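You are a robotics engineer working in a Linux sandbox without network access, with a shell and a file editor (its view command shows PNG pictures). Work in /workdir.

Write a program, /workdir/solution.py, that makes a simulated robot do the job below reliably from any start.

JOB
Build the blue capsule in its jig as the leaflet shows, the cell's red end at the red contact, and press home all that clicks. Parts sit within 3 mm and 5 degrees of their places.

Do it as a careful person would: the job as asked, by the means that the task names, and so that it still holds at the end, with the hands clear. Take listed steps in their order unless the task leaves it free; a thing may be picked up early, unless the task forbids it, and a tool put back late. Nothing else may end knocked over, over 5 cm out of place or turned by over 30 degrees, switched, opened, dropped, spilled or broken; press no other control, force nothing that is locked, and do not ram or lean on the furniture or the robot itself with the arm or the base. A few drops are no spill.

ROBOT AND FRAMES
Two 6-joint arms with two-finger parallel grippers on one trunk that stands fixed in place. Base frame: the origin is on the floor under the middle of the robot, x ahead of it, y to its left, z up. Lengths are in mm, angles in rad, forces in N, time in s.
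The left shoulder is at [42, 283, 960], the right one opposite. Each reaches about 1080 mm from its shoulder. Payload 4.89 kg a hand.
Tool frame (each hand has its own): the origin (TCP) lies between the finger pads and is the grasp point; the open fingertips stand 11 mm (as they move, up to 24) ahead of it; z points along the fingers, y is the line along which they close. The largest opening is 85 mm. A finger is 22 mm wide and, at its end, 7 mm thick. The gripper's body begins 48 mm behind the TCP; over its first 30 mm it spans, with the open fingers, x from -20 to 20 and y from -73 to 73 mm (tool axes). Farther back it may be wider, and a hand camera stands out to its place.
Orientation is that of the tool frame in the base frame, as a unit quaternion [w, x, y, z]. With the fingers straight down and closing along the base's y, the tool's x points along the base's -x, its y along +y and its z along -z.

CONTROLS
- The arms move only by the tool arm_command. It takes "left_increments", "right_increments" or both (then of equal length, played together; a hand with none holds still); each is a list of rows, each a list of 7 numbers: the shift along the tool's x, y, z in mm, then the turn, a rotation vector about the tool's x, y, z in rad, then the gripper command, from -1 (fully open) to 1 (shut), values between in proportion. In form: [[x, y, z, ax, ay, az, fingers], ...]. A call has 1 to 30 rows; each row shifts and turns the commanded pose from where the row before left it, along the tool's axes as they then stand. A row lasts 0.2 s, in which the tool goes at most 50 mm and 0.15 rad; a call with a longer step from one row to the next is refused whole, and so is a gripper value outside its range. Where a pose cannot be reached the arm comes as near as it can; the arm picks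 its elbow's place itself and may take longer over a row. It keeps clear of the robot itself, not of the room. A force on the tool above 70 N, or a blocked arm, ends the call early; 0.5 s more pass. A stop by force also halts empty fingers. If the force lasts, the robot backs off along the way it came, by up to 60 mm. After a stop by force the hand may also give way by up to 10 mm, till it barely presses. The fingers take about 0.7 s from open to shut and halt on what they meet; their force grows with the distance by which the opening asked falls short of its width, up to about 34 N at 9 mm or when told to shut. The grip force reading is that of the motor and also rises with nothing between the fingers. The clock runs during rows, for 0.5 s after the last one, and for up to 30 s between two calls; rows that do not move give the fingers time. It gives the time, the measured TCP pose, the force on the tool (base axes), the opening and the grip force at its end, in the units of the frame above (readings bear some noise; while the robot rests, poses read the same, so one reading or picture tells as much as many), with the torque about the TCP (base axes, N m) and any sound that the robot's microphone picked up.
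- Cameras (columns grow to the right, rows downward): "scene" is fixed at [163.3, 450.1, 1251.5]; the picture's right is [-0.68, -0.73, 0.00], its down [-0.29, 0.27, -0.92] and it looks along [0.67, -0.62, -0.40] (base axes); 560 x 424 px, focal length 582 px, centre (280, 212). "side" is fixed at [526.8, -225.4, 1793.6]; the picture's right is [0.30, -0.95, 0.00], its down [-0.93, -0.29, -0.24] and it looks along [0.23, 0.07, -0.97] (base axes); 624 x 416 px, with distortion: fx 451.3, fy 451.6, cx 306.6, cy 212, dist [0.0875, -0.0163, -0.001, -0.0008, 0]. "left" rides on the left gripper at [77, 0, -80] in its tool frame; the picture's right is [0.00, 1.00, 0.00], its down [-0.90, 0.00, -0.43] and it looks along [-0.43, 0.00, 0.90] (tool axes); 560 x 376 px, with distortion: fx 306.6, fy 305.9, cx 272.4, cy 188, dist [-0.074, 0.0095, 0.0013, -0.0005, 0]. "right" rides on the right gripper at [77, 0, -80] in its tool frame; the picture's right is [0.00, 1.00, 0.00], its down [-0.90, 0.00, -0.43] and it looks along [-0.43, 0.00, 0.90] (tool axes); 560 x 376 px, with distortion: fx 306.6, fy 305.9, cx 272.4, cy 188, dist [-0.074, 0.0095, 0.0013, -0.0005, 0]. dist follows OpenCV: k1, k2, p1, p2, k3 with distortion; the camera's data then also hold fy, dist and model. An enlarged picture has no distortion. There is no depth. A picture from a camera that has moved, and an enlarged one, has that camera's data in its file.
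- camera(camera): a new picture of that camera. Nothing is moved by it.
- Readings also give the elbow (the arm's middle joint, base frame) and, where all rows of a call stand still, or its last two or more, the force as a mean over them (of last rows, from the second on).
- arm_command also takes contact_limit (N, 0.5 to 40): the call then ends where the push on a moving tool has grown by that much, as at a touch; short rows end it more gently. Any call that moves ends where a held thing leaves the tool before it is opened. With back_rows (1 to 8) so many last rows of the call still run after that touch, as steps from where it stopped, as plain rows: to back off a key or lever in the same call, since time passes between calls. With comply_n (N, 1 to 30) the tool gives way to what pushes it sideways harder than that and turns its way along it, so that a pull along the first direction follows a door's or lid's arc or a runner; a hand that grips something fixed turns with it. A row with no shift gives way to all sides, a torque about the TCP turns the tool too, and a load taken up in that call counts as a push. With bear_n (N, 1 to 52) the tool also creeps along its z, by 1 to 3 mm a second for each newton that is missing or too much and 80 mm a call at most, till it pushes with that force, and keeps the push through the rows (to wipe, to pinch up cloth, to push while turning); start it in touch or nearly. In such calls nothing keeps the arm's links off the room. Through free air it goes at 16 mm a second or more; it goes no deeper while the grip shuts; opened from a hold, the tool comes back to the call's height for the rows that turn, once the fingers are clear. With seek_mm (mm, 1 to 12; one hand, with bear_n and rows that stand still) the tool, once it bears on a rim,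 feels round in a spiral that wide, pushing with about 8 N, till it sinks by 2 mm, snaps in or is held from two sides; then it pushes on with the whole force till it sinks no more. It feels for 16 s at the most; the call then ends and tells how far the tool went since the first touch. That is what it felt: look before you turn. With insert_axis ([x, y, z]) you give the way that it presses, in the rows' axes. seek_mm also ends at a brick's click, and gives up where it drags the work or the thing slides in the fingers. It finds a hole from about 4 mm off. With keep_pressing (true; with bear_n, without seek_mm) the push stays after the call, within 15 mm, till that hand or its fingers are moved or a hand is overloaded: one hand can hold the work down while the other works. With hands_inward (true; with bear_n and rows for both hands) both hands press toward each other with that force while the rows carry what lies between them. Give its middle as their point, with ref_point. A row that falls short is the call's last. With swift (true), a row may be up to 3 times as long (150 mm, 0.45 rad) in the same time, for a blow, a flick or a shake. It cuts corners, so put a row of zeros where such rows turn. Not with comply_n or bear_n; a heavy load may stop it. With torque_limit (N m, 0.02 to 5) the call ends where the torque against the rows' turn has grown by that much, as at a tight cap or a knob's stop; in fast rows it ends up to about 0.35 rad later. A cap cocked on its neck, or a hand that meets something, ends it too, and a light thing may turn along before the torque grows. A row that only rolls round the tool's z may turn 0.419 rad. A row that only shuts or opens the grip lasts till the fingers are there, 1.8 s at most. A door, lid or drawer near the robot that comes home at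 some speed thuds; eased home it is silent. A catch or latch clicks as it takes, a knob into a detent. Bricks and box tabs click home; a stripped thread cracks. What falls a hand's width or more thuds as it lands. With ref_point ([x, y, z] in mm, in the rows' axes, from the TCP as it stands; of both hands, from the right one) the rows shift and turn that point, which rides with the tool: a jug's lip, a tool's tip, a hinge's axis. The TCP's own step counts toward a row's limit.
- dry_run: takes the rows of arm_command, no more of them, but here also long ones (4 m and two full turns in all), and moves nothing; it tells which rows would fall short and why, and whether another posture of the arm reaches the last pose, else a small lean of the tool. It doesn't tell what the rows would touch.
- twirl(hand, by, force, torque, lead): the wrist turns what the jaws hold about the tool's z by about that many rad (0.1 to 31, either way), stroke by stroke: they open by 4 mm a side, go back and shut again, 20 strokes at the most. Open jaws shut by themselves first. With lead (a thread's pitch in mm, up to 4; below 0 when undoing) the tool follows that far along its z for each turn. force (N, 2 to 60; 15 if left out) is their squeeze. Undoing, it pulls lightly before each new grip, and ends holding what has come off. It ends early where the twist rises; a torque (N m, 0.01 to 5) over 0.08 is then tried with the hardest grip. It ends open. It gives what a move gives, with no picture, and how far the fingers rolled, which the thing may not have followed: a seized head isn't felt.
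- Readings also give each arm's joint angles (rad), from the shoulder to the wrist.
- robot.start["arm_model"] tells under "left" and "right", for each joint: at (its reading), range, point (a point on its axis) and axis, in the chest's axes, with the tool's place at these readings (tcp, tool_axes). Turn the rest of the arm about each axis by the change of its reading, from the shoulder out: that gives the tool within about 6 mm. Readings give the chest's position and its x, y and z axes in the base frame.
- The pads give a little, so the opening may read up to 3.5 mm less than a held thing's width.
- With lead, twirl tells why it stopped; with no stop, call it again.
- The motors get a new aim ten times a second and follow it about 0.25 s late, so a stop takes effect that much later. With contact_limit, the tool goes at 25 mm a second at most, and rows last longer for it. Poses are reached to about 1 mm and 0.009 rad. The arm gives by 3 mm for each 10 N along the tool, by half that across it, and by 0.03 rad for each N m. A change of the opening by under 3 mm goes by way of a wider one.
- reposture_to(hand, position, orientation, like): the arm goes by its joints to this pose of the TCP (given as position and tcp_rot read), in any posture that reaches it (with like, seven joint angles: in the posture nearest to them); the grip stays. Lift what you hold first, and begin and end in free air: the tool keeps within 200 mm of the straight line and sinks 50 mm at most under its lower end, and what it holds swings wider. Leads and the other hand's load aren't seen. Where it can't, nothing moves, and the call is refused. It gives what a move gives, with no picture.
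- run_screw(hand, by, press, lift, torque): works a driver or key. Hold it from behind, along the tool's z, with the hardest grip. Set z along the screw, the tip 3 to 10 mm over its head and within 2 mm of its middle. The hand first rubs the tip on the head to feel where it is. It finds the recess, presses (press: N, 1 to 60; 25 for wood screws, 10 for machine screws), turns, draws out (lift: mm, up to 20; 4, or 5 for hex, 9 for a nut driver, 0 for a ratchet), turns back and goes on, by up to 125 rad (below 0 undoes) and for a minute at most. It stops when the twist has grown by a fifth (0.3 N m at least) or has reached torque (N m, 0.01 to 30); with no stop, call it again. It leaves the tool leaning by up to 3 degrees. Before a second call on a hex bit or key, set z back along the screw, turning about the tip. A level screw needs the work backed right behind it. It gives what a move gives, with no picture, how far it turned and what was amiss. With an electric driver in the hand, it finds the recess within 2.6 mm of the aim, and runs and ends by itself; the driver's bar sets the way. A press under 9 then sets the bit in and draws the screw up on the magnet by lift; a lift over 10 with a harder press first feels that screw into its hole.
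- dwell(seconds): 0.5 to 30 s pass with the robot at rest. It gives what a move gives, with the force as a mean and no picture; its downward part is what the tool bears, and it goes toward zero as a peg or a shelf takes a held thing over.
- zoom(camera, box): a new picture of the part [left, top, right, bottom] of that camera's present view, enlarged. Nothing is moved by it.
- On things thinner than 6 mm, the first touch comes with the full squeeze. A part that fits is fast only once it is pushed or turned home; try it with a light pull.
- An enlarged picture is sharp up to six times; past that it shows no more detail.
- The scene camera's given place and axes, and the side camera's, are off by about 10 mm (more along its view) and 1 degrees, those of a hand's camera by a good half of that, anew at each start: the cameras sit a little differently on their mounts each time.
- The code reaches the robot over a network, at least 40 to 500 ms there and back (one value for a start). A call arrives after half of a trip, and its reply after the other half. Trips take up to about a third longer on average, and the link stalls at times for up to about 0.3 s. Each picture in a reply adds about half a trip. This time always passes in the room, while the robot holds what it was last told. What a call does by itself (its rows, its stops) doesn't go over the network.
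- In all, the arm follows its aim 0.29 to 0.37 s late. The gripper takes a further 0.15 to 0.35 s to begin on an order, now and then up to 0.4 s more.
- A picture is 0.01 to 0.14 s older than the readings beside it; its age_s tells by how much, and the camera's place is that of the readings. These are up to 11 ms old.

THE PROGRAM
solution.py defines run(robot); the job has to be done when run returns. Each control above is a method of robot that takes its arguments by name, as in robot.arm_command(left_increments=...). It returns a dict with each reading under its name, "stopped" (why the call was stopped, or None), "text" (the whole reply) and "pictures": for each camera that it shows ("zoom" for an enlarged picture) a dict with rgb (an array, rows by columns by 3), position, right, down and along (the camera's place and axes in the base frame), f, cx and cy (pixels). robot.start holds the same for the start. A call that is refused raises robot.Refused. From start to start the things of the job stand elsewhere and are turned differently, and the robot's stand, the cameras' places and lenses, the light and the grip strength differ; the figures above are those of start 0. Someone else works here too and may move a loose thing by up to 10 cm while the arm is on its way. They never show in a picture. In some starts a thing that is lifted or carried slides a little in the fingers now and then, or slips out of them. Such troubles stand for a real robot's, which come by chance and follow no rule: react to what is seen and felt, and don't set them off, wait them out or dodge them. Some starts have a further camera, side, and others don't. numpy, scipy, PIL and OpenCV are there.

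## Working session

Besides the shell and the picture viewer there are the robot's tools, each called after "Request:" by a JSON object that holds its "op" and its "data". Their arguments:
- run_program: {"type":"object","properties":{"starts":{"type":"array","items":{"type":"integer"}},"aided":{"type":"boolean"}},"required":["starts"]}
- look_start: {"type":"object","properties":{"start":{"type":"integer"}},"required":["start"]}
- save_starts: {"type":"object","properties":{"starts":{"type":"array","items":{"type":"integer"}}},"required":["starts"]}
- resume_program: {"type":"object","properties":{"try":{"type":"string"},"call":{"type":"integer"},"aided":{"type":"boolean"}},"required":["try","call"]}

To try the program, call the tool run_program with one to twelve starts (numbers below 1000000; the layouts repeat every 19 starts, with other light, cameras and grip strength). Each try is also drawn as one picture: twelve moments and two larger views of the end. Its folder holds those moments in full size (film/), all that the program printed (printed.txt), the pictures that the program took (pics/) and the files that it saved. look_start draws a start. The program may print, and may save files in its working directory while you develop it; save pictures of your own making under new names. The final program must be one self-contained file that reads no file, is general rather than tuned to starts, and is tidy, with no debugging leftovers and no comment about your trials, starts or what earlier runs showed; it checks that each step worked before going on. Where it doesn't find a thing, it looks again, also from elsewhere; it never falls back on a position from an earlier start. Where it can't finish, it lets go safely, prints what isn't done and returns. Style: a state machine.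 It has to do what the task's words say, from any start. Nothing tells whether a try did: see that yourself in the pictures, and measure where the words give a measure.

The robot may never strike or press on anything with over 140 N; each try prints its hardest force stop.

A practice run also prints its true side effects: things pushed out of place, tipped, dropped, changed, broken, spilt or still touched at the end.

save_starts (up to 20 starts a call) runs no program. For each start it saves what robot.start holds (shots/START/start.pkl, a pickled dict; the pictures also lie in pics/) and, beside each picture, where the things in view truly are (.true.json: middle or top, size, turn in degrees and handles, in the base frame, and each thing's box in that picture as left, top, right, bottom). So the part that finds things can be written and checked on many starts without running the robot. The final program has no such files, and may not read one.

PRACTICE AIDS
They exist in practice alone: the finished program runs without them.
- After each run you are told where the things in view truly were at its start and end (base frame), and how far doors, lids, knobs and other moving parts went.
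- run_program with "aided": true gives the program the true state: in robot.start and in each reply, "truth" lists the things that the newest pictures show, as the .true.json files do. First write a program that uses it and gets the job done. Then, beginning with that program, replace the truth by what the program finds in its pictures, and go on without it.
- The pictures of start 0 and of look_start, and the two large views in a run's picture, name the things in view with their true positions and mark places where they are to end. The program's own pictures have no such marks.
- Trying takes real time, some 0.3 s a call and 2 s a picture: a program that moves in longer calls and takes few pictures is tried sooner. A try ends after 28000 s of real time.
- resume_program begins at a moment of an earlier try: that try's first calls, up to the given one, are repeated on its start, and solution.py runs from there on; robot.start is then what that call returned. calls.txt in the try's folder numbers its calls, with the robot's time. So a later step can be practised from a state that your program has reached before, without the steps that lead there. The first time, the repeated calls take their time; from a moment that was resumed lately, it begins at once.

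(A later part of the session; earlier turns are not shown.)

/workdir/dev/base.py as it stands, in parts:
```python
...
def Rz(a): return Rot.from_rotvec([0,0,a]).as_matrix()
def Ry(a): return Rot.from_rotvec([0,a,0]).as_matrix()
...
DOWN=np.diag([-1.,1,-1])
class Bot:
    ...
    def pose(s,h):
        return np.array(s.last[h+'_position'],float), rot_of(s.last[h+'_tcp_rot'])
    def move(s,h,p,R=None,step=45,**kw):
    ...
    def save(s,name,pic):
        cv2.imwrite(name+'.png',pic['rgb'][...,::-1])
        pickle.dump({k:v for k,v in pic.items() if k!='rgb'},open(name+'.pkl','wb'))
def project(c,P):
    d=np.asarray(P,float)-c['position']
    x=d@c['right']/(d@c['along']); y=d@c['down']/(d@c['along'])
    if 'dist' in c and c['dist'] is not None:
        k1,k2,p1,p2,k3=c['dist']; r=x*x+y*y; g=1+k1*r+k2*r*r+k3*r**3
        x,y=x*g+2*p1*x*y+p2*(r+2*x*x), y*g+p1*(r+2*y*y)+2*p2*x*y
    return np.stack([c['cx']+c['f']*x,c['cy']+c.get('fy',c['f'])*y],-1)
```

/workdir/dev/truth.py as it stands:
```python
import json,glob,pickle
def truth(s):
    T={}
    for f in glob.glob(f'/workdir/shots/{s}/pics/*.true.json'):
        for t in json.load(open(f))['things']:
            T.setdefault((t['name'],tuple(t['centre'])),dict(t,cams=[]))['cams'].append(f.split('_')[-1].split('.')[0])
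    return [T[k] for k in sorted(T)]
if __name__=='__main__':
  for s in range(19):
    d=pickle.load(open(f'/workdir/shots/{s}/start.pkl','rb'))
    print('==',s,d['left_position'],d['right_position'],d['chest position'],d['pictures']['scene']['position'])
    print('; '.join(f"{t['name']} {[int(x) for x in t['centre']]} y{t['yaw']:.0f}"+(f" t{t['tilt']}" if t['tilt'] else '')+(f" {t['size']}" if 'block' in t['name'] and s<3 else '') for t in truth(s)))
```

```bash
cd /workdir; python3 -c "
import sys; sys.path.insert(0,'dev')
from truth import *
for s in [0,19,38,1,20,13,32,15,34,8,1015]:
    d=pickle.load(open(f'/workdir/shots/{s}/start.pkl','rb'))
    print('==',s,d['left_position'],d['right_position'],list(d['pictures']),d['pictures']['scene']['position'], d['pictures']['right']['f'],d['pictures']['right']['rgb'].shape,d['pictures']['right'].get('dist'))
    print('; '.join(f\"{t['name']} {[int(x) for x in t['centre']]} y{t['yaw']:.0f}\"+(f\" t{t['tilt']}\" if t['tilt'] else '') for t in truth(s)))
for s in range(19):
    d=pickle.load(open(f'/workdir/shots/{s}/start.pkl','rb'));c=d['pictures']['right']
    print(s,c['f'],c['cx'],c['cy'],c['rgb'].shape,c.get('dist'),c.get('model'),(c['position']-d['right_position']).round(1),c['along'])
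"; ls -R runs/002_start0
```

```text
== 0 [565.7, 218.2, 1051.2] [508.6, -235.6, 1079.9] ['scene', 'right', 'left', 'side'] [ 163.3  450.1 1251.5] 306.6 (376, 560, 3) [-0.074   0.0095  0.0013 -0.0005  0.    ]
beeper module [645, -265, 748] y18; brass sensor [852, 198, 775] y17; drying cartridge [649, 29, 758] y145; green cell [799, 17, 749] y-173; kitting block [738, -390, 749] y-90; kitting block [784, 145, 749] y-93; logger board [913, -192, 747] y-29; lower shell [808, -145, 771] y-90; push pin [629, -323, 751] y170; push pin [922, -129, 751] y17; radio module [713, -78, 748] y-85; rubber buffer [615, -27, 758] y18; rubber buffer [715, 38, 751] y-3 t90; rubber bung [823, -457, 747] y-17; upper shell [969, -460, 753] y-49
== 19 [546.1, 126.1, 1073.6] [614.4, -266.4, 1010.0] ['scene', 'right', 'left', 'side'] [ 216.3 -821.7 1266.8] 306.6 (376, 560, 3) [-0.074   0.0095  0.0013 -0.0005  0.    ]
beeper module [645, -265, 748] y18; brass sensor [852, 198, 775] y17; drying cartridge [649, 29, 758] y145; green cell [799, 17, 749] y-173; kitting block [738, -390, 749] y-90; kitting block [784, 145, 749] y-93; logger board [913, -192, 747] y-29; lower shell [808, -145, 771] y-90; push pin [629, -323, 751] y170; push pin [922, -129, 751] y17; radio module [713, -78, 748] y-85; rubber buffer [615, -27, 758] y18; rubber buffer [715, 38, 751] y-3 t90; rubber bung [823, -457, 747] y-17; upper shell [969, -460, 753] y-49
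== 38 [541.1, 146.2, 1061.9] [588.6, -396.2, 1029.4] ['scene', 'right', 'left', 'side'] [ 425.3 -950.5 1233.8] 306.6 (376, 560, 3) [-0.074   0.0095  0.0013 -0.0005  0.    ]
beeper module [645, -265, 748] y18; brass sensor [852, 198, 775] y17; drying cartridge [649, 29, 758] y146; green cell [799, 17, 749] y-173; kitting block [738, -390, 749] y-90; kitting block [784, 145, 749] y-93; logger board [913, -191, 747] y-29; lower shell [808, -145, 771] y-90; push pin [629, -323, 751] y170; push pin [922, -129, 751] y17; radio module [713, -78, 748] y-85; rubber buffer [615, -27, 758] y18; rubber buffer [715, 38, 751] y-3 t90; rubber bung [823, -457, 747] y-17; upper shell [969, -460, 753] y-49
== 1 [569.0, 305.9, 1028.6] [594.4, -194.7, 1061.7] ['scene', 'right', 'left', 'side'] [ 550.1 -911.  1103.6] 306.6 (376, 560, 3) [-0.074   0.0095  0.0013 -0.0005  0.    ]
beeper module [928, -176, 748] y-76; brass sensor [775, 289, 757] y-112; drying cartridge [800, 38, 758] y-95; green cell [892, 56, 749] y-111; kitting block [691, -332, 749] y-82; kitting block [787, 172, 749] y-89; logger board [624, -292, 765] y-172; lower shell [808, -95, 771] y-90; push pin [706, -63, 751] y147; push pin [716, -460, 751] y-176; radio module [922, -28, 748] y-120; rubber buffer [694, 57, 758] y-89; rubber buffer [820, 296, 758] y-39; rubber bung [925, -233, 747] y73; upper shell [914, -421, 753] y-167
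== 20 [551.1, 297.5, 1011.2] [595.7, -268.8, 1001.1] ['scene', 'right', 'left', 'side'] [ 587.2 -927.8 1050.5] 306.6 (376, 560, 3) [-0.074   0.0095  0.0013 -0.0005  0.    ]
beeper module [928, -176, 748] y-76; brass sensor [775, 289, 757] y-112; drying cartridge [800, 38, 758] y-95; green cell [892, 56, 749] y-111; kitting block [691, -332, 749] y-82; kitting block [787, 172, 749] y-89; logger board [624, -292, 765] y-172; lower shell [808, -95, 771] y-90; push pin [706, -63, 751] y147; push pin [716, -460, 751] y-176; radio module [922, -28, 748] y-120; rubber buffer [694, 57, 758] y-89; rubber buffer [820, 296, 758] y-39; rubber bung [925, -233, 747] y73; upper shell [914, -421, 753] y-167
== 13 [534.4, 169.4, 1013.5] [627.1, -232.4, 1007.4] ['scene', 'right', 'left', 'side'] [ 337.9 -914.3 1138.8] 306.6 (376, 560, 3) [-0.074   0.0095  0.0013 -0.0005  0.    ]
beeper module [793, -149, 748] y-151; brass sensor [735, 58, 751] y115 t90; drying cartridge [721, 165, 776] y144; green cell [938, -88, 753] y-21 t11; kitting block [744, -387, 749] y-89; kitting block [816, 160, 749] y-65; logger board [752, -414, 765] y-70; lower shell [858, -145, 771] y-90; push pin [686, -213, 751] y-140; push pin [800, -263, 750] y134 t37; radio module [984, -29, 748] y141; rubber buffer [802, 114, 776] y37; rubber buffer [853, 118, 776] y65; rubber bung [755, -492, 747] y-162; upper shell [920, -399, 753] y64
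== 32 [520.3, 208.6, 1067.8] [635.1, -301.5, 1074.5] ['scene', 'right', 'left', 'side'] [ 114.1 -730.6 1105.6] 306.6 (376, 560, 3) [-0.074   0.0095  0.0013 -0.0005  0.    ]
beeper module [793, -149, 748] y-151; brass sensor [735, 58, 751] y115 t90; drying cartridge [721, 165, 776] y144; green cell [938, -88, 753] y-21 t11; kitting block [744, -387, 749] y-89; kitting block [816, 160, 749] y-65; logger board [752, -414, 765] y-70; lower shell [858, -145, 771] y-90; push pin [686, -213, 751] y-140; push pin [800, -263, 750] y134 t37; radio module [984, -29, 748] y141; rubber buffer [802, 114, 776] y37; rubber buffer [853, 118, 776] y65; rubber bung [755, -492, 747] y-162; upper shell [920, -399, 753] y64
== 15 [534.4, 169.2, 1090.4] [652.2, -450.7, 1017.5] ['scene', 'right', 'left', 'side'] [  517.4 -1143.5  1244. ] 306.6 (376, 560, 3) [-0.074   0.0095  0.0013 -0.0005  0.    ]
beeper module [726, -582, 748] y81; brass sensor [712, -274, 757] y-164; drying cartridge [600, -179, 758] y114; green cell [790, -94, 749] y143 t67; kitting block [716, -466, 749] y-88; logger board [790, -552, 757] y2 t36; lower shell [808, -245, 771] y-90; push pin [660, -279, 751] y-109; push pin [948, -202, 751] y-138; radio module [652, 100, 748] y151; rubber buffer [626, -99, 758] y154; rubber buffer [852, 151, 758] y3; rubber bung [736, -214, 748] y-56 t57; upper shell [920, -597, 753] y87
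== 34 [548.3, 116.0, 1017.5] [613.1, -394.7, 995.8] ['scene', 'right', 'left', 'side'] [  326.2 -1102.1  1204.2] 306.6 (376, 560, 3) [-0.074   0.0095  0.0013 -0.0005  0.    ]
beeper module [726, -582, 748] y81; brass sensor [712, -274, 757] y-164; drying cartridge [600, -179, 758] y114; green cell [790, -94, 749] y143 t67; kitting block [716, -466, 749] y-88; kitting block [788, 20, 749] y-90; logger board [790, -552, 757] y2 t36; lower shell [808, -245, 771] y-90; push pin [660, -279, 751] y-109; push pin [948, -202, 751] y-138; radio module [652, 100, 748] y151; rubber buffer [626, -99, 758] y154; rubber buffer [852, 151, 758] y3; rubber bung [736, -214, 748] y-56 t57; upper shell [920, -597, 753] y87
== 8 [537.8, 408.7, 1000.4] [541.7, -143.7, 1074.2] ['scene', 'right', 'left', 'side'] [ 494.4 -894.1 1241.5] 306.6 (376, 560, 3) [-0.074   0.0095  0.0013 -0.0005  0.    ]
beeper module [745, -7, 748] y-88; brass sensor [754, -57, 757] y-3; drying cartridge [786, 280, 758] y-28; green cell [698, 16, 749] y-60; logger board [713, -145, 747] y36; push pin [994, -236, 751] y-137; push pin [1059, 171, 751] y46; radio module [921, 285, 748] y-73 t180; rubber buffer [720, 165, 758] y-119; rubber buffer [748, 305, 758] y-178; rubber bung [711, -461, 747] y171; upper shell [954, -391, 753] y77
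== 1015 [617.7, 353.7, 995.7] [532.3, -175.8, 1067.7] ['scene', 'right', 'left', 'side'] [ 278.3 -813.4 1102.4] 306.6 (376, 560, 3) [-0.074   0.0095  0.0013 -0.0005  0.    ]
beeper module [745, -7, 748] y-88; brass sensor [754, -57, 757] y-3; drying cartridge [786, 280, 758] y-28; green cell [698, 16, 749] y-60; kitting block [788, -340, 749] y-90; kitting block [871, 156, 749] y-85; logger board [713, -144, 747] y36; push pin [994, -235, 751] y-137; push pin [1059, 171, 751] y46; radio module [920, 285, 748] y-73 t180; rubber buffer [720, 165, 758] y-118; rubber buffer [748, 305, 758] y-178; rubber bung [711, -461, 747] y171; upper shell [954, -390, 753] y77
0 306.6 272.4 188.0 (376, 560, 3) [-0.074   0.0095  0.0013 -0.0005  0.    ] radial [-76.2   0.7  79.7] [ 4.301e-01 -4.000e-04 -9.028e-01]
1 306.6 272.4 188.0 (376, 560, 3) [-0.074   0.0095  0.0013 -0.0005  0.    ] radial [-76.5  -0.5  79.7] [ 0.4305  0.     -0.9027]
2 306.6 272.4 188.0 (376, 560, 3) [-0.074   0.0095  0.0013 -0.0005  0.    ] radial [-76.5  -0.8  79.7] [ 4.297e-01  2.000e-04 -9.030e-01]
3 306.6 272.4 188.0 (376, 560, 3) [-0.074   0.0095  0.0013 -0.0005  0.    ] radial [-77.8   0.1  79.7] [ 4.314e-01  3.000e-04 -9.022e-01]
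4 306.6 272.4 188.0 (376, 560, 3) [-0.074   0.0095  0.0013 -0.0005  0.    ] radial [-77.5   0.3  80.1] [ 0.4297  0.     -0.9029]
5 306.6 272.4 188.0 (376, 560, 3) [-0.074   0.0095  0.0013 -0.0005  0.    ] radial [-77.3   0.8  79.7] [ 0.4307 -0.0022 -0.9025]
6 306.6 272.4 188.0 (376, 560, 3) [-0.074   0.0095  0.0013 -0.0005  0.    ] radial [-76.2   0.8  79.8] [ 4.303e-01 -6.000e-04 -9.027e-01]
7 306.6 272.4 188.0 (376, 560, 3) [-0.074   0.0095  0.0013 -0.0005  0.    ] radial [-79.2  -0.3  79.3] [ 4.299e-01 -2.000e-04 -9.029e-01]
8 306.6 272.4 188.0 (376, 560, 3) [-0.074   0.0095  0.0013 -0.0005  0.    ] radial [-76.3  -0.4  79.9] [ 0.4313  0.0015 -0.9022]
9 306.6 272.4 188.0 (376, 560, 3) [-0.074   0.0095  0.0013 -0.0005  0.    ] radial [-77.    0.6  79.8] [ 0.4307  0.0022 -0.9025]
10 306.6 272.4 188.0 (376, 560, 3) [-0.074   0.0095  0.0013 -0.0005  0.    ] radial [-77.6   0.6  79.5] [ 4.310e-01  6.000e-04 -9.023e-01]
11 306.6 272.4 188.0 (376, 560, 3) [-0.074   0.0095  0.0013 -0.0005  0.    ] radial [-76.8   0.8  79.8] [ 4.311e-01 -7.000e-04 -9.023e-01]
12 306.6 272.4 188.0 (376, 560, 3) [-0.074   0.0095  0.0013 -0.0005  0.    ] radial [-75.7  -0.2  80. ] [ 4.314e-01  4.000e-04 -9.022e-01]
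13 306.6 272.4 188.0 (376, 560, 3) [-0.074   0.0095  0.0013 -0.0005  0.    ] radial [-77.2  -0.6  79.7] [ 4.304e-01  5.000e-04 -9.027e-01]
14 306.6 272.4 188.0 (376, 560, 3) [-0.074   0.0095  0.0013 -0.0005  0.    ] radial [-77.4  -0.3  79. ] [ 0.4299 -0.001  -0.9029]
15 306.6 272.4 188.0 (376, 560, 3) [-0.074   0.0095  0.0013 -0.0005  0.    ] radial [-77.7  -0.6  79.7] [ 4.296e-01  2.000e-04 -9.031e-01]
16 306.6 272.4 188.0 (376, 560, 3) [-0.074   0.0095  0.0013 -0.0005  0.    ] radial [-76.9   0.9  79.7] [ 0.4301 -0.001  -0.9028]
17 306.6 272.4 188.0 (376, 560, 3) [-0.074   0.0095  0.0013 -0.0005  0.    ] radial [-77.4   0.9  79.6] [ 4.303e-01  2.000e-04 -9.027e-01]
18 306.6 272.4 188.0 (376, 560, 3) [-0.074   0.0095  0.0013 -0.0005  0.    ] radial [-76.2   0.5  79.7] [ 4.299e-01 -6.000e-04 -9.029e-01]
runs/002_start0:
a.pkl
a.png
b.pkl
b.png
calls.txt
film
film.png
pics
printed.txt
solution.py
z0.pkl
z0.png
z1.pkl
z1.png

runs/002_start0/film:
00_0s.png
01_0s.png
02_0s.png
03_0s.png
04_0s.png
05_0s.png
06_5s.png
07_5s.png
08_5s.png
09_5s.png
10_5s.png
11_5s.png

runs/002_start0/pics:
000_left.json
000_left.png
000_right.json
000_right.png
000_scene.json
000_scene.png
000_side.json
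000_side.png
002_right.json
002_right.png
004_right.json
004_right.png
005_zoom.json
005_zoom.png
006_zoom.json
006_zoom.png
```

View /workdir/runs/002_start0/film.png

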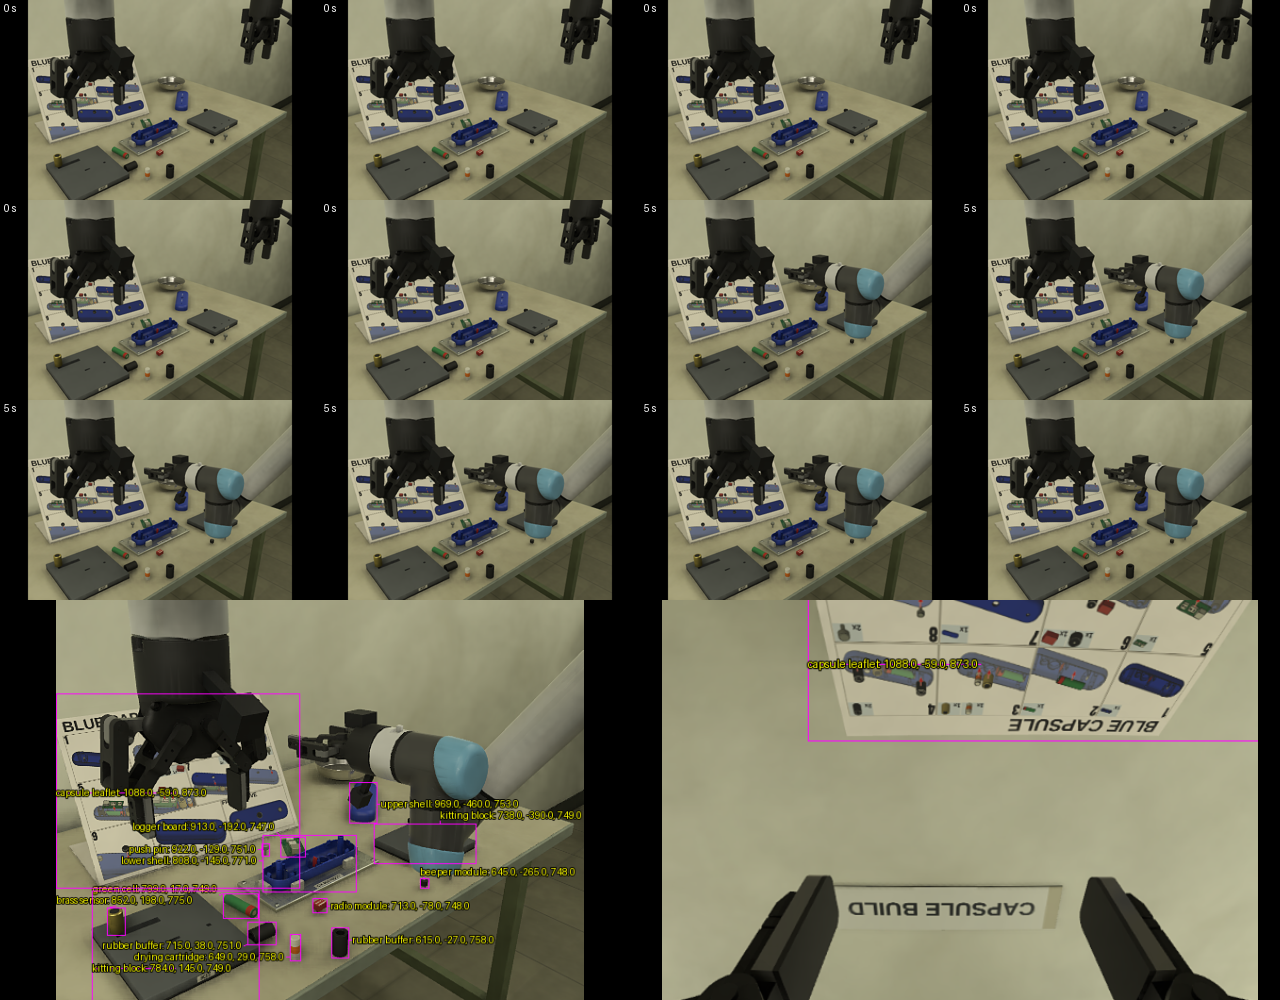

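```bash
cd /workdir; cat >> dev/base.py <<'E'
def zoom_at(robot,cam,c,P,k,shape=(560,376)):
    u,v=project(c,P); w,h=shape[0]/k/2,shape[1]/k/2
    u=np.clip(u,w,shape[0]-w); v=np.clip(v,h,shape[1]-h)
    return robot.zoom(camera=cam,box=[float(u-w),float(v-h),float(u+w),float(v+h)])['pictures']['zoom']
E
cat dev/base.py > solution.py; cat >> solution.py <<'E'
def run(robot):
    b=Bot(robot)
    r=b.move('right',[870,-70,1000],Ry(-0.65)@DOWN)
    r=robot.camera(camera='right'); c=r['pictures']['right']
    b.save('a',c)
    k=0
    for dz in (65,-10,-90):
        for dy in (150,50,-50,-150):
            b.save(f'z{k:02d}',zoom_at(robot,'right',c,[1088+dz*.35+dy*0.087,-59+dy,873+dz],4.3)); k+=1
    r=b.move('right',[808,-145,900],DOWN)
    r=robot.camera(camera='right'); c=r['pictures']['right']; b.save('b',c)
    for i,y in enumerate((-80,-145,-210)):
        b.save(f's{i}',zoom_at(robot,'right',c,[808,y,765],4))
    r=b.move('right',[760,-145,900],Ry(0.44)@DOWN)
    r=robot.camera(camera='right'); c=r['pictures']['right']; b.save('c',c)
    for i,y in enumerate((-80,-145,-210)):
        b.save(f's{i+3}',zoom_at(robot,'right',c,[808,y,765],4))
E
cat > dev/mont.py <<'E'
import sys,cv2,numpy as np
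def mont(files,cols,out='/workdir/dev/m.png',flip=False,scale=1,label=False):
    ims=[cv2.imread(f) if isinstance(f,str) else f for f in files]
    h,w=ims[0].shape[:2]; w=int(w*scale);h=int(h*scale)
    ims=[cv2.resize(i[::-1,::-1] if flip else i,(w,h),interpolation=cv2.INTER_AREA if scale<1 else cv2.INTER_CUBIC) for i in ims]
    if label:
        for i,f in zip(ims,files): cv2.putText(i,f.split('/')[-1][:-4],(3,14),0,0.5,(0,255,255),1)
    while len(ims)%cols: ims.append(ims[0]*0)
    cv2.imwrite(out,np.vstack([np.hstack(ims[i:i+cols]) for i in range(0,len(ims),cols)]))
if __name__=='__main__':
    o=sys.argv[1].split(',')
    mont(sys.argv[2:],int(o[0]),flip='f' in o,scale=float(o[1]),label='l' in o)
E
```

```text
(no output)
```

Request:
{"op": "run_program", "data": {"starts": [0], "aided": true}}

```text
start 0: the program ran to its end; ended at 10 s after 24 calls; force stops 0; side effects: none; picture: runs/004_start0/film.png
truly, at the start (base frame, mm): rubber buffer middle [615.0, -27.0, 758.0], turned 18.0 degrees; rubber buffer middle [715.0, 38.0, 751.0], turned -3.0 degrees; brass sensor middle [852.0, 198.0, 775.0], turned 17.0 degrees; drying cartridge middle [649.0, 29.0, 758.0], turned 145.0 degrees; logger board middle [913.0, -192.0, 747.0], turned -29.0 degrees; green cell middle [799.0, 17.0, 749.0], turned -173.0 degrees; radio module middle [713.0, -78.0, 748.0], turned -85.0 degrees; beeper module middle [645.0, -265.0, 748.0], turned 18.0 degrees; upper shell middle [969.0, -460.0, 753.0], turned -49.0 degrees; push pin middle [922.0, -129.0, 751.0], turned 17.0 degrees; push pin middle [629.0, -323.0, 751.0], turned 170.0 degrees; rubber bung middle [823.0, -457.0, 747.0], turned -17.0 degrees; kitting block middle [784.0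, 145.0, 749.0], turned -93.0 degrees; kitting block middle [738.0, -390.0, 749.0], turned -90.0 degrees; lower shell middle [808.0, -145.0, 771.0], turned -90.0 degrees
truly, at the end (base frame, mm): rubber buffer middle [615.0, -27.0, 758.0], turned 18.0 degrees; rubber buffer middle [715.0, 38.0, 751.0], turned -3.0 degrees; brass sensor middle [852.0, 198.0, 775.0], turned 17.0 degrees; drying cartridge middle [649.0, 29.0, 758.0], turned 145.0 degrees; logger board middle [913.0, -192.0, 747.0], turned -29.0 degrees; green cell middle [799.0, 17.0, 749.0], turned -173.0 degrees; radio module middle [713.0, -78.0, 748.0], turned -85.0 degrees; beeper module middle [645.0, -265.0, 748.0], turned 18.0 degrees; upper shell middle [969.0, -460.0, 753.0], turned -49.0 degrees; push pin middle [922.0, -129.0, 751.0], turned 17.0 degrees; push pin middle [629.0, -323.0, 751.0], turned 170.0 degrees; rubber bung middle [823.0, -457.0, 747.0], turned -17.0 degrees; lower shell middle [808.0, -145.0, 771.0], turned -90.0 degrees; kitting block middle [738.0, -390.0, 749.0], turned -90.0 degrees; kitting block middle [784.0, 145.0, 749.0], turned -93.0 degrees; capsule leaflet middle [1088.0, -59.0, 873.0], turned -95.0 degrees
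```

```bash
cd /workdir; python3 dev/mont.py 3,1,f runs/004_start0/s?.png; cp dev/m.png dev/m2.png; python3 dev/mont.py 3,1,f runs/004_start0/z??.png
```

```text
(no output)
```

View /workdir/dev/m.png

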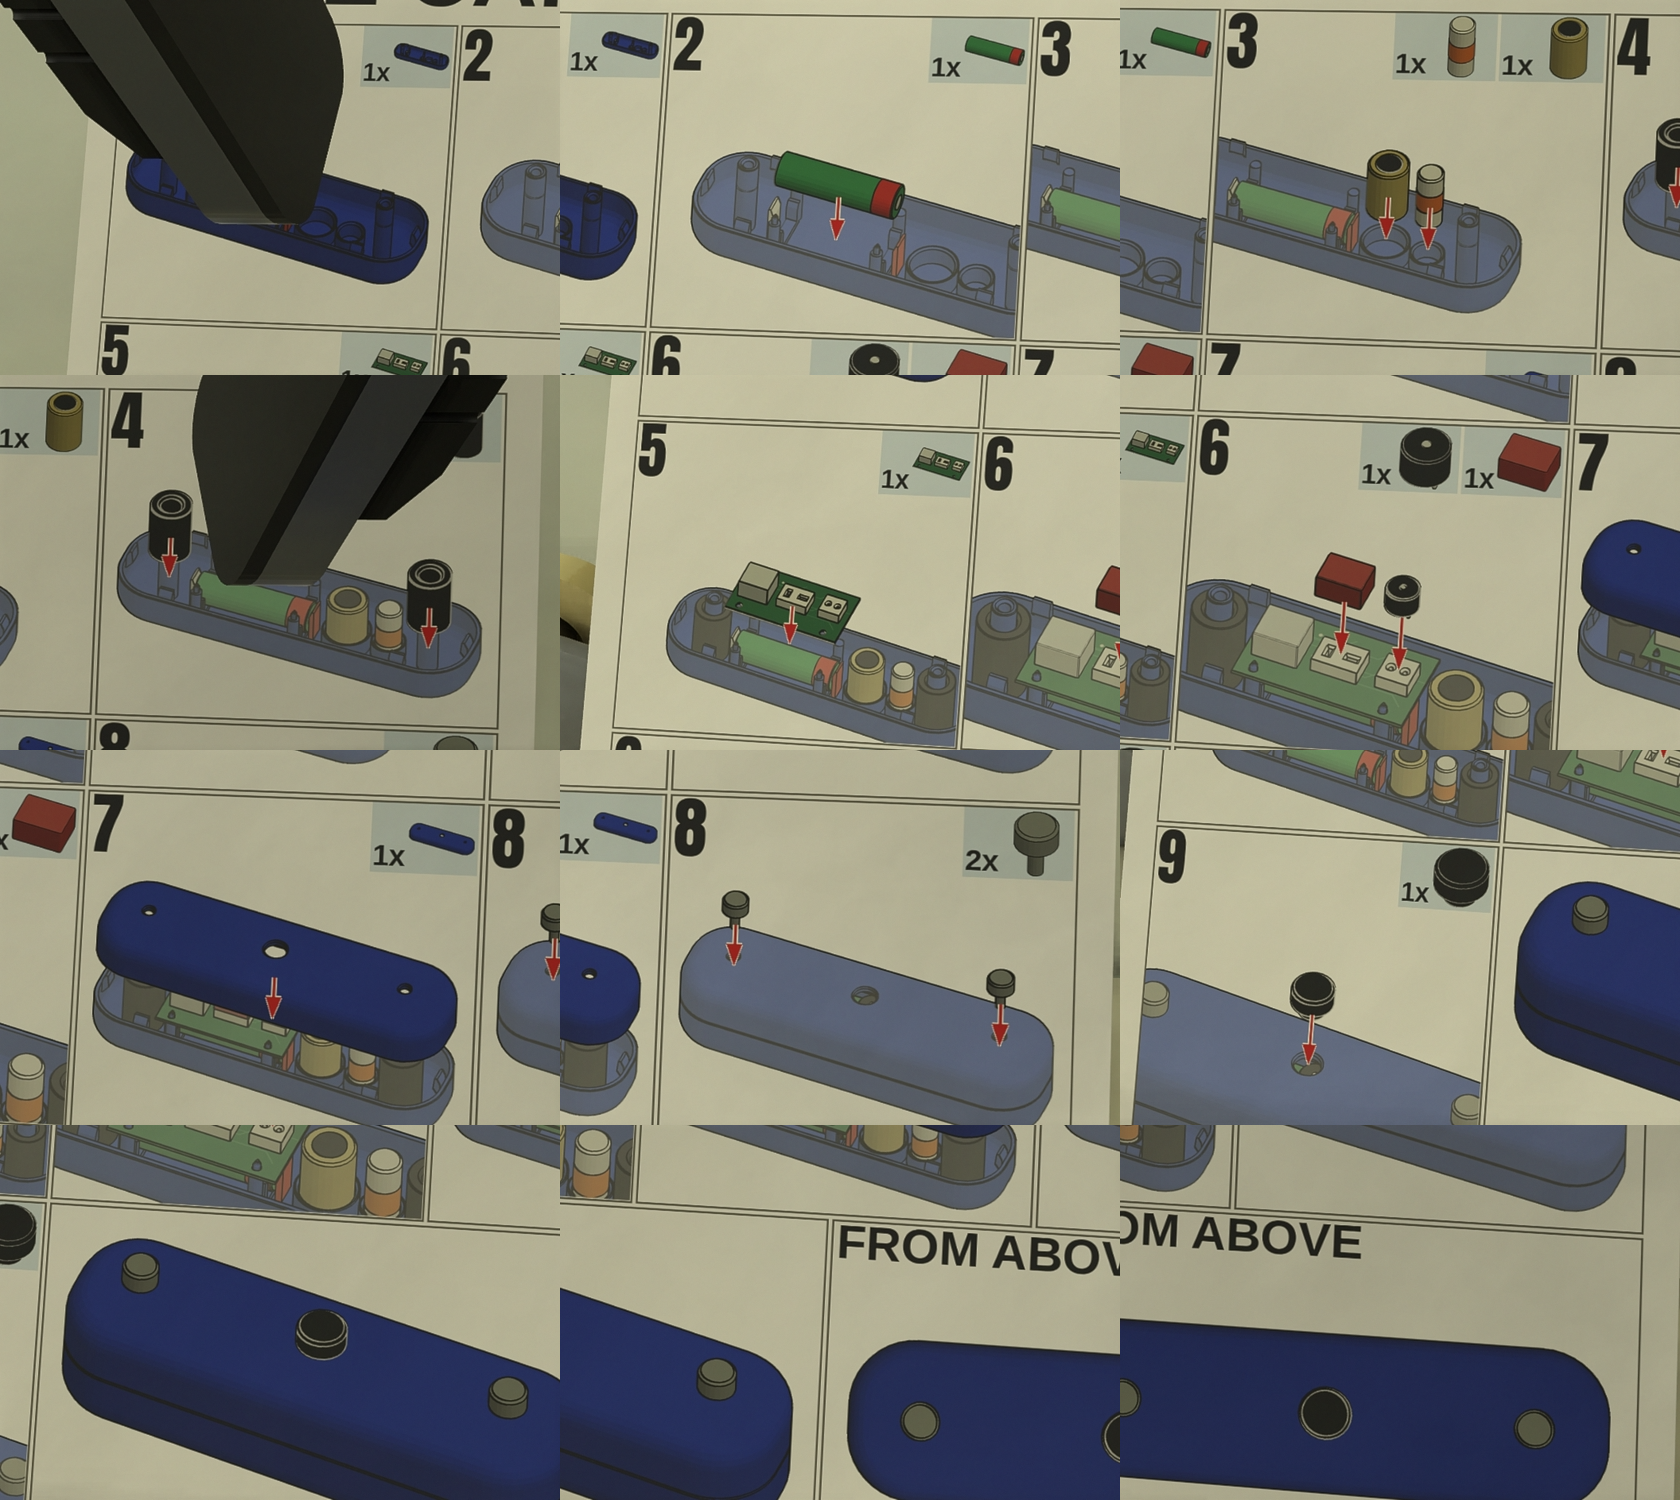

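View /workdir/dev/m2.png

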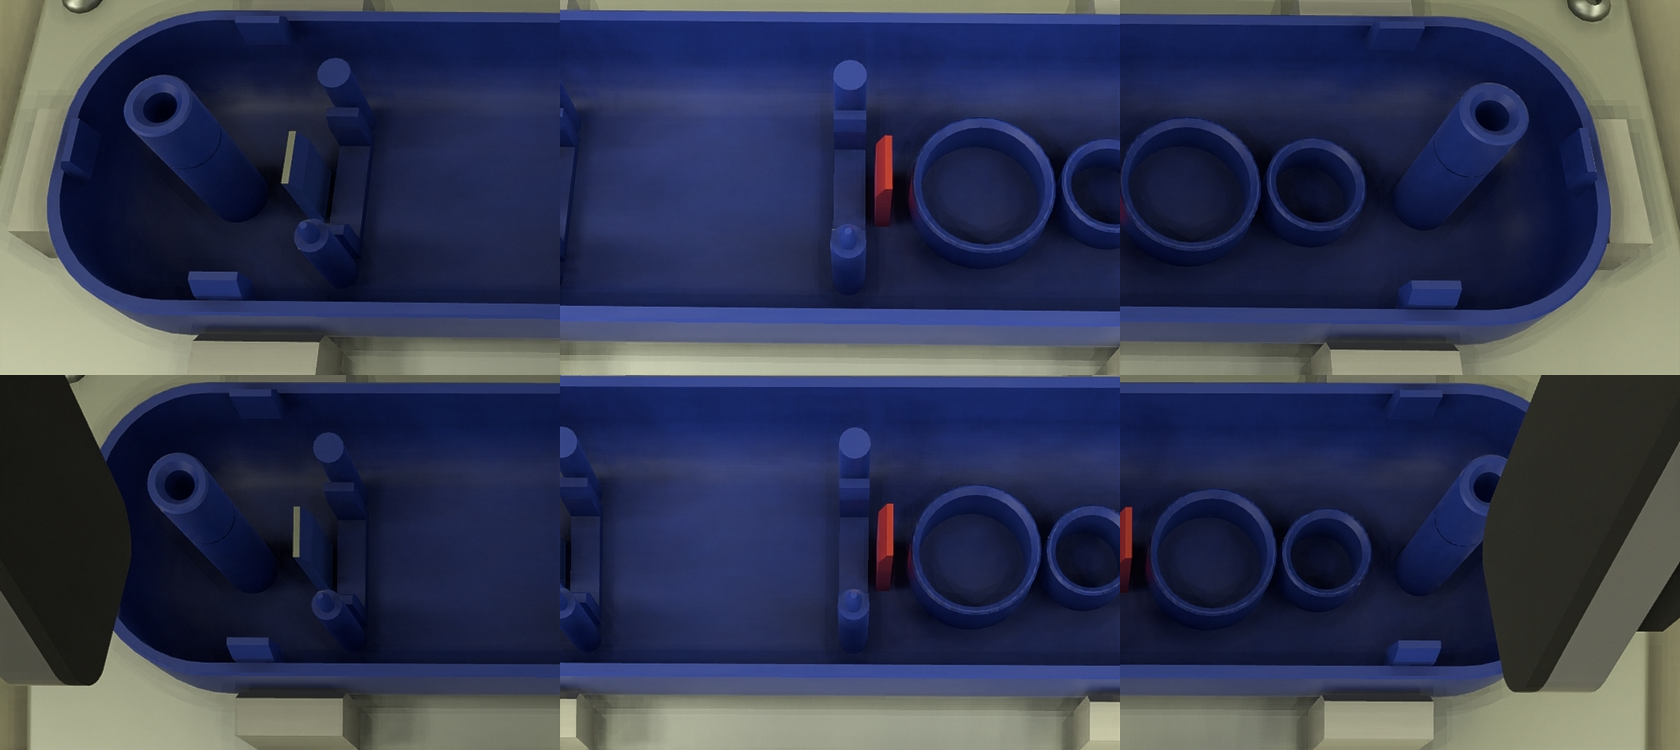

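```bash
cd /workdir; cat dev/base.py > solution.py; cat >> solution.py <<'E'
def run(robot):
    b=Bot(robot)
    T=[t for t in robot.start['truth'] if t['name'] not in('kitting block','lower shell')]
    b.move('left',[500,500,1050])
    for i,t in enumerate(T):
        P=np.array(t['centre'])
        for j,(tilt,yaw) in enumerate(((0.44,0),(-0.45,0))):
            R=Rz(yaw)@Ry(tilt)@DOWN
            along=R@np.array([-0.43,0,0.9028])
            if j==1: along=R@np.array([-0.5,0,0.866])
            p=P-along*230-R@np.array([77,0,-80])
            r=b.move('right',p,R)
            c=robot.camera(camera='right')['pictures']['right']
            pp,RR=b.pose('right')
            print(t['name'],(pp-p).round(1),(RR.T@(c['position']-pp)).round(2),(RR.T@c['along']).round(4),(RR.T@c['right']).round(4),Rot.from_matrix(R.T@RR).as_rotvec().round(4))
            b.save(f'p{i:02d}_{j}',zoom_at(robot,'right',c,P,min(6,220/max(t['size'])*1.3)))
E
```

```text
(no output)
```

Request:
{"op": "run_program", "data": {"starts": [0], "aided": true}}

```text
start 0: the program ran to its end; ended at 65 s after 73 calls; force stops 0; side effects: none; picture: runs/005_start0/film.png
truly, at the start (base frame, mm): rubber buffer middle [615.0, -27.0, 758.0], turned 18.0 degrees; rubber buffer middle [715.0, 38.0, 751.0], turned -3.0 degrees; brass sensor middle [852.0, 198.0, 775.0], turned 17.0 degrees; drying cartridge middle [649.0, 29.0, 758.0], turned 145.0 degrees; logger board middle [913.0, -192.0, 747.0], turned -29.0 degrees; green cell middle [799.0, 17.0, 749.0], turned -173.0 degrees; radio module middle [713.0, -78.0, 748.0], turned -85.0 degrees; beeper module middle [645.0, -265.0, 748.0], turned 18.0 degrees; upper shell middle [969.0, -460.0, 753.0], turned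 -49.0 degrees; push pin middle [922.0, -129.0, 751.0], turned 17.0 degrees; push pin middle [629.0, -323.0, 751.0], turned 170.0 degrees; rubber bung middle [823.0, -457.0, 747.0], turned -17.0 degrees; kitting block middle [784.0, 145.0, 749.0], turned -93.0 degrees; kitting block middle [738.0, -390.0, 749.0], turned -90.0 degrees; lower shell middle [808.0, -145.0, 771.0], turned -90.0 degrees
truly, at the end (base frame, mm): rubber buffer middle [615.0, -27.0, 758.0], turned 18.0 degrees; rubber buffer middle [715.0, 38.0, 751.0], turned -3.0 degrees; brass sensor middle [852.0, 198.0, 775.0], turned 17.0 degrees; drying cartridge middle [649.0, 29.0, 758.0], turned 145.0 degrees; logger board middle [913.0, -192.0, 747.0], turned -29.0 degrees; green cell middle [799.0, 17.0, 749.0], turned -173.0 degrees; radio module middle [713.0, -78.0, 748.0], turned -85.0 degrees; beeper module middle [645.0, -265.0, 748.0], turned 18.0 degrees; upper shell middle [969.0, -460.0, 753.0], turned -49.0 degrees; push pin middle [922.0, -129.0, 751.0], turned 17.0 degrees; push pin middle [629.0, -323.0, 751.0], turned 170.0 degrees; rubber bung middle [823.0, -457.0, 747.0], turned -17.0 degrees; kitting block middle [738.0, -390.0, 749.0], turned -90.0 degrees; lower shell middle [808.0, -145.0, 771.0], turned -90.0 degrees; steel parts dish middle [1148.0, -565.0, 761.0], turned -90.0 degrees
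e-04  9.026e-01] [ 5.e-04  1.e+00 -9.e-04] [ 0.0015  0.0066 -0.0024]
drying cartridge [ 1.5  0.4 -0. ] [ 76.22   0.38 -79.99] [-0.4292 -0.0021  0.9032] [-1.0e-04  1.0e+00  2.2e-03] [-0.0039 -0.0068 -0.0009]
drying cartridge [-0.9 -0.8  0. ] [ 76.89   0.77 -78.97] [-4.296e-01 -5.000e-04  9.030e-01] [2.e-04 1.e+00 6.e-04] [-0.0009  0.0022 -0.0039]
logger board [-81.6  47.4  -7.7] [ 77.12   0.72 -80.6 ] [-0.4303 -0.0013  0.9026] [3.0e-04 1.0e+00 1.6e-03] [-0.0043 -0.1933  0.0011]
logger board [-1.7 -0.6  1.5] [ 76.4    0.4  -79.19] [-4.298e-01 -2.000e-04  9.030e-01] [8.e-04 1.e+00 6.e-04] [ 0.     -0.0016  0.    ]
green cell [ -4.4 -51.4 -10.4] [ 76.25   0.55 -79.56] [-4.297e-01 -6.000e-04  9.029e-01] [1.e-04 1.e+00 6.e-04] [-0.0039 -0.2216 -0.0009]
green cell [ 0.1 -0.5  0.9] [ 76.4    0.88 -79.52] [-4.306e-01  4.000e-04  9.026e-01] [ 7.e-04  1.e+00 -1.e-04] [-0.0004  0.0022 -0.0019]
radio module [-0.3  0.6  0.8] [ 75.65   0.61 -79.58] [-0.4283 -0.0023  0.9036] [5.0e-04 1.0e+00 2.9e-03] [ 0.0004 -0.0005 -0.002 ]
radio module [ 0.1 -0.9  1.8] [ 76.29   0.66 -79.13] [-0.4314 -0.0014  0.9022] [2.0e-04 1.0e+00 1.5e-03] [ 0.0015  0.0003 -0.0024]
beeper module [-1.1  0.8 -0.8] [ 75.83   0.37 -80.41] [-0.429  -0.      0.9033] [2.e-04 1.e+00 1.e-04] [-0.0009  0.0015  0.0039]
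beeper module [-0.1 -0.8 -1.3] [ 76.15   0.92 -79.34] [-4.291e-01 -9.000e-04  9.033e-01] [-1.1e-03  1.0e+00  5.0e-04] [ 0.0004 -0.006   0.0019]
upper shell [-96.6  41.5 -12. ] [ 76.38   0.26 -79.75] [-0.4301  0.0013  0.9028] [ 2.1e-03  1.0e+00 -4.0e-04] [ 0.0011 -0.1913  0.0043]
upper shell [0.6 1.2 1.6] [ 76.56   0.41 -79.48] [-4.316e-01  5.000e-04  9.020e-01] [1.6e-03 1.0e+00 3.0e-04] [-0.0024  0.0003 -0.0015]
push pin [ -28.3 -120.   -10.4] [ 76.1    0.44 -80.26] [-4.287e-01  2.000e-04  9.035e-01] [1.e-03 1.e+00 2.e-04] [-0.0039 -0.332  -0.0009]
push pin [-2.2 -1.3  1. ] [ 76.42   0.28 -79.31] [-0.4297  0.0011  0.903 ] [ 9.e-04  1.e+00 -8.e-04] [ 0.0019  0.0003 -0.0004]
push pin [ 2.  -0.8 -0.1] [ 75.64   0.4  -80.06] [-0.428  -0.001   0.9038] [-3.e-04  1.e+00  9.e-04] [ 0.     -0.0044  0.    ]
push pin [ 0.2 -0.8  0. ] [ 76.17   0.4  -79.47] [-4.299e-01  2.000e-04  9.029e-01] [6.e-04 1.e+00 1.e-04] [0.     0.0066 0.    ]
rubber bung [ 0.1  4.  -2.2] [ 76.81   0.4  -79.96] [-4.314e-01 -1.000e-04  9.021e-01] [0.0018 1.     0.001 ] [-0.0015 -0.0044 -0.0024]
rubber bung [-0.  -2.9  3.5] [ 76.53   0.46 -79.25] [-4.300e-01  1.000e-04  9.028e-01] [-8.e-04  1.e+00 -5.e-04] [ 0.0015  0.0022 -0.0024]
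```

```bash
cd /workdir; head -12 runs/005_start0/printed.txt; head -20 runs/005_start0/calls.txt | cut -c1-300; python3 dev/mont.py 5,0.7,f,l runs/005_start0/p??_?.png
```

```text
rubber buffer [ 2.1 -0.6  0.3] [ 7.605e+01 -1.000e-02 -7.994e+01] [-0.4308  0.001   0.9025] [ 1.6e-03  1.0e+00 -3.0e-04] [ 0.0045 -0.0005  0.0072]
rubber buffer [-1.7 -0.6 -0.3] [ 76.35   0.76 -79.54] [-0.4304 -0.0011  0.9027] [-3.e-04  1.e+00  1.e-03] [-0.0111 -0.004  -0.0036]
rubber buffer [-9.4 -2.6 -0.4] [ 76.22   0.37 -79.8 ] [-4.284e-01 -4.000e-04  9.036e-01] [0.0017 1.     0.0012] [-0.0009 -0.0291  0.0039]
rubber buffer [ 0.2  0.2 -0.5] [ 76.54   1.14 -79.24] [-4.309e-01 -3.000e-04  9.024e-01] [-3.e-04  1.e+00  3.e-04] [-0.0039  0.0022  0.0009]
brass sensor [-111.7  -69.4  -27.2] [ 76.09   0.4  -79.9 ] [-4.285e-01  2.000e-04  9.035e-01] [1.2e-03 1.0e+00 4.0e-04] [-0.0009 -0.39    0.0039]
brass sensor [-1.3 -1.4  0.6] [ 76.58   0.76 -79.77] [-4.305e-01  9.000e-04  9.026e-01] [ 5.e-04  1.e+00 -9.e-04] [ 0.0015  0.0066 -0.0024]
drying cartridge [ 1.5  0.4 -0. ] [ 76.22   0.38 -79.99] [-0.4292 -0.0021  0.9032] [-1.0e-04  1.0e+00  2.2e-03] [-0.0039 -0.0068 -0.0009]
drying cartridge [-0.9 -0.8  0. ] [ 76.89   0.77 -78.97] [-4.296e-01 -5.000e-04  9.030e-01] [2.e-04 1.e+00 6.e-04] [-0.0009  0.0022 -0.0039]
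logger board [-81.6  47.4  -7.7] [ 77.12   0.72 -80.6 ] [-0.4303 -0.0013  0.9026] [3.0e-04 1.0e+00 1.6e-03] [-0.0043 -0.1933  0.0011]
logger board [-1.7 -0.6  1.5] [ 76.4    0.4  -79.19] [-4.298e-01 -2.000e-04  9.030e-01] [8.e-04 1.e+00 6.e-04] [ 0.     -0.0016  0.    ]
green cell [ -4.4 -51.4 -10.4] [ 76.25   0.55 -79.56] [-4.297e-01 -6.000e-04  9.029e-01] [1.e-04 1.e+00 6.e-04] [-0.0039 -0.2216 -0.0009]
green cell [ 0.1 -0.5  0.9] [ 76.4    0.88 -79.52] [-4.306e-01  4.000e-04  9.026e-01] [ 7.e-04  1.e+00 -1.e-04] [-0.0004  0.0022 -0.0019]
1 2.1 s arm_command
2 4.5 s arm_command
3 4.6 s camera
4 4.8 s zoom
5 7.0 s arm_command
6 7.2 s camera
7 7.4 s zoom
8 9.7 s arm_command
9 9.9 s camera
10 10.1 s zoom
11 12.4 s arm_command
12 12.6 s camera
13 12.7 s zoom
14 14.9 s arm_command
15 15.0 s camera
16 15.2 s zoom
17 16.9 s arm_command
18 17.0 s camera
19 17.2 s zoom
20 19.6 s arm_command
```

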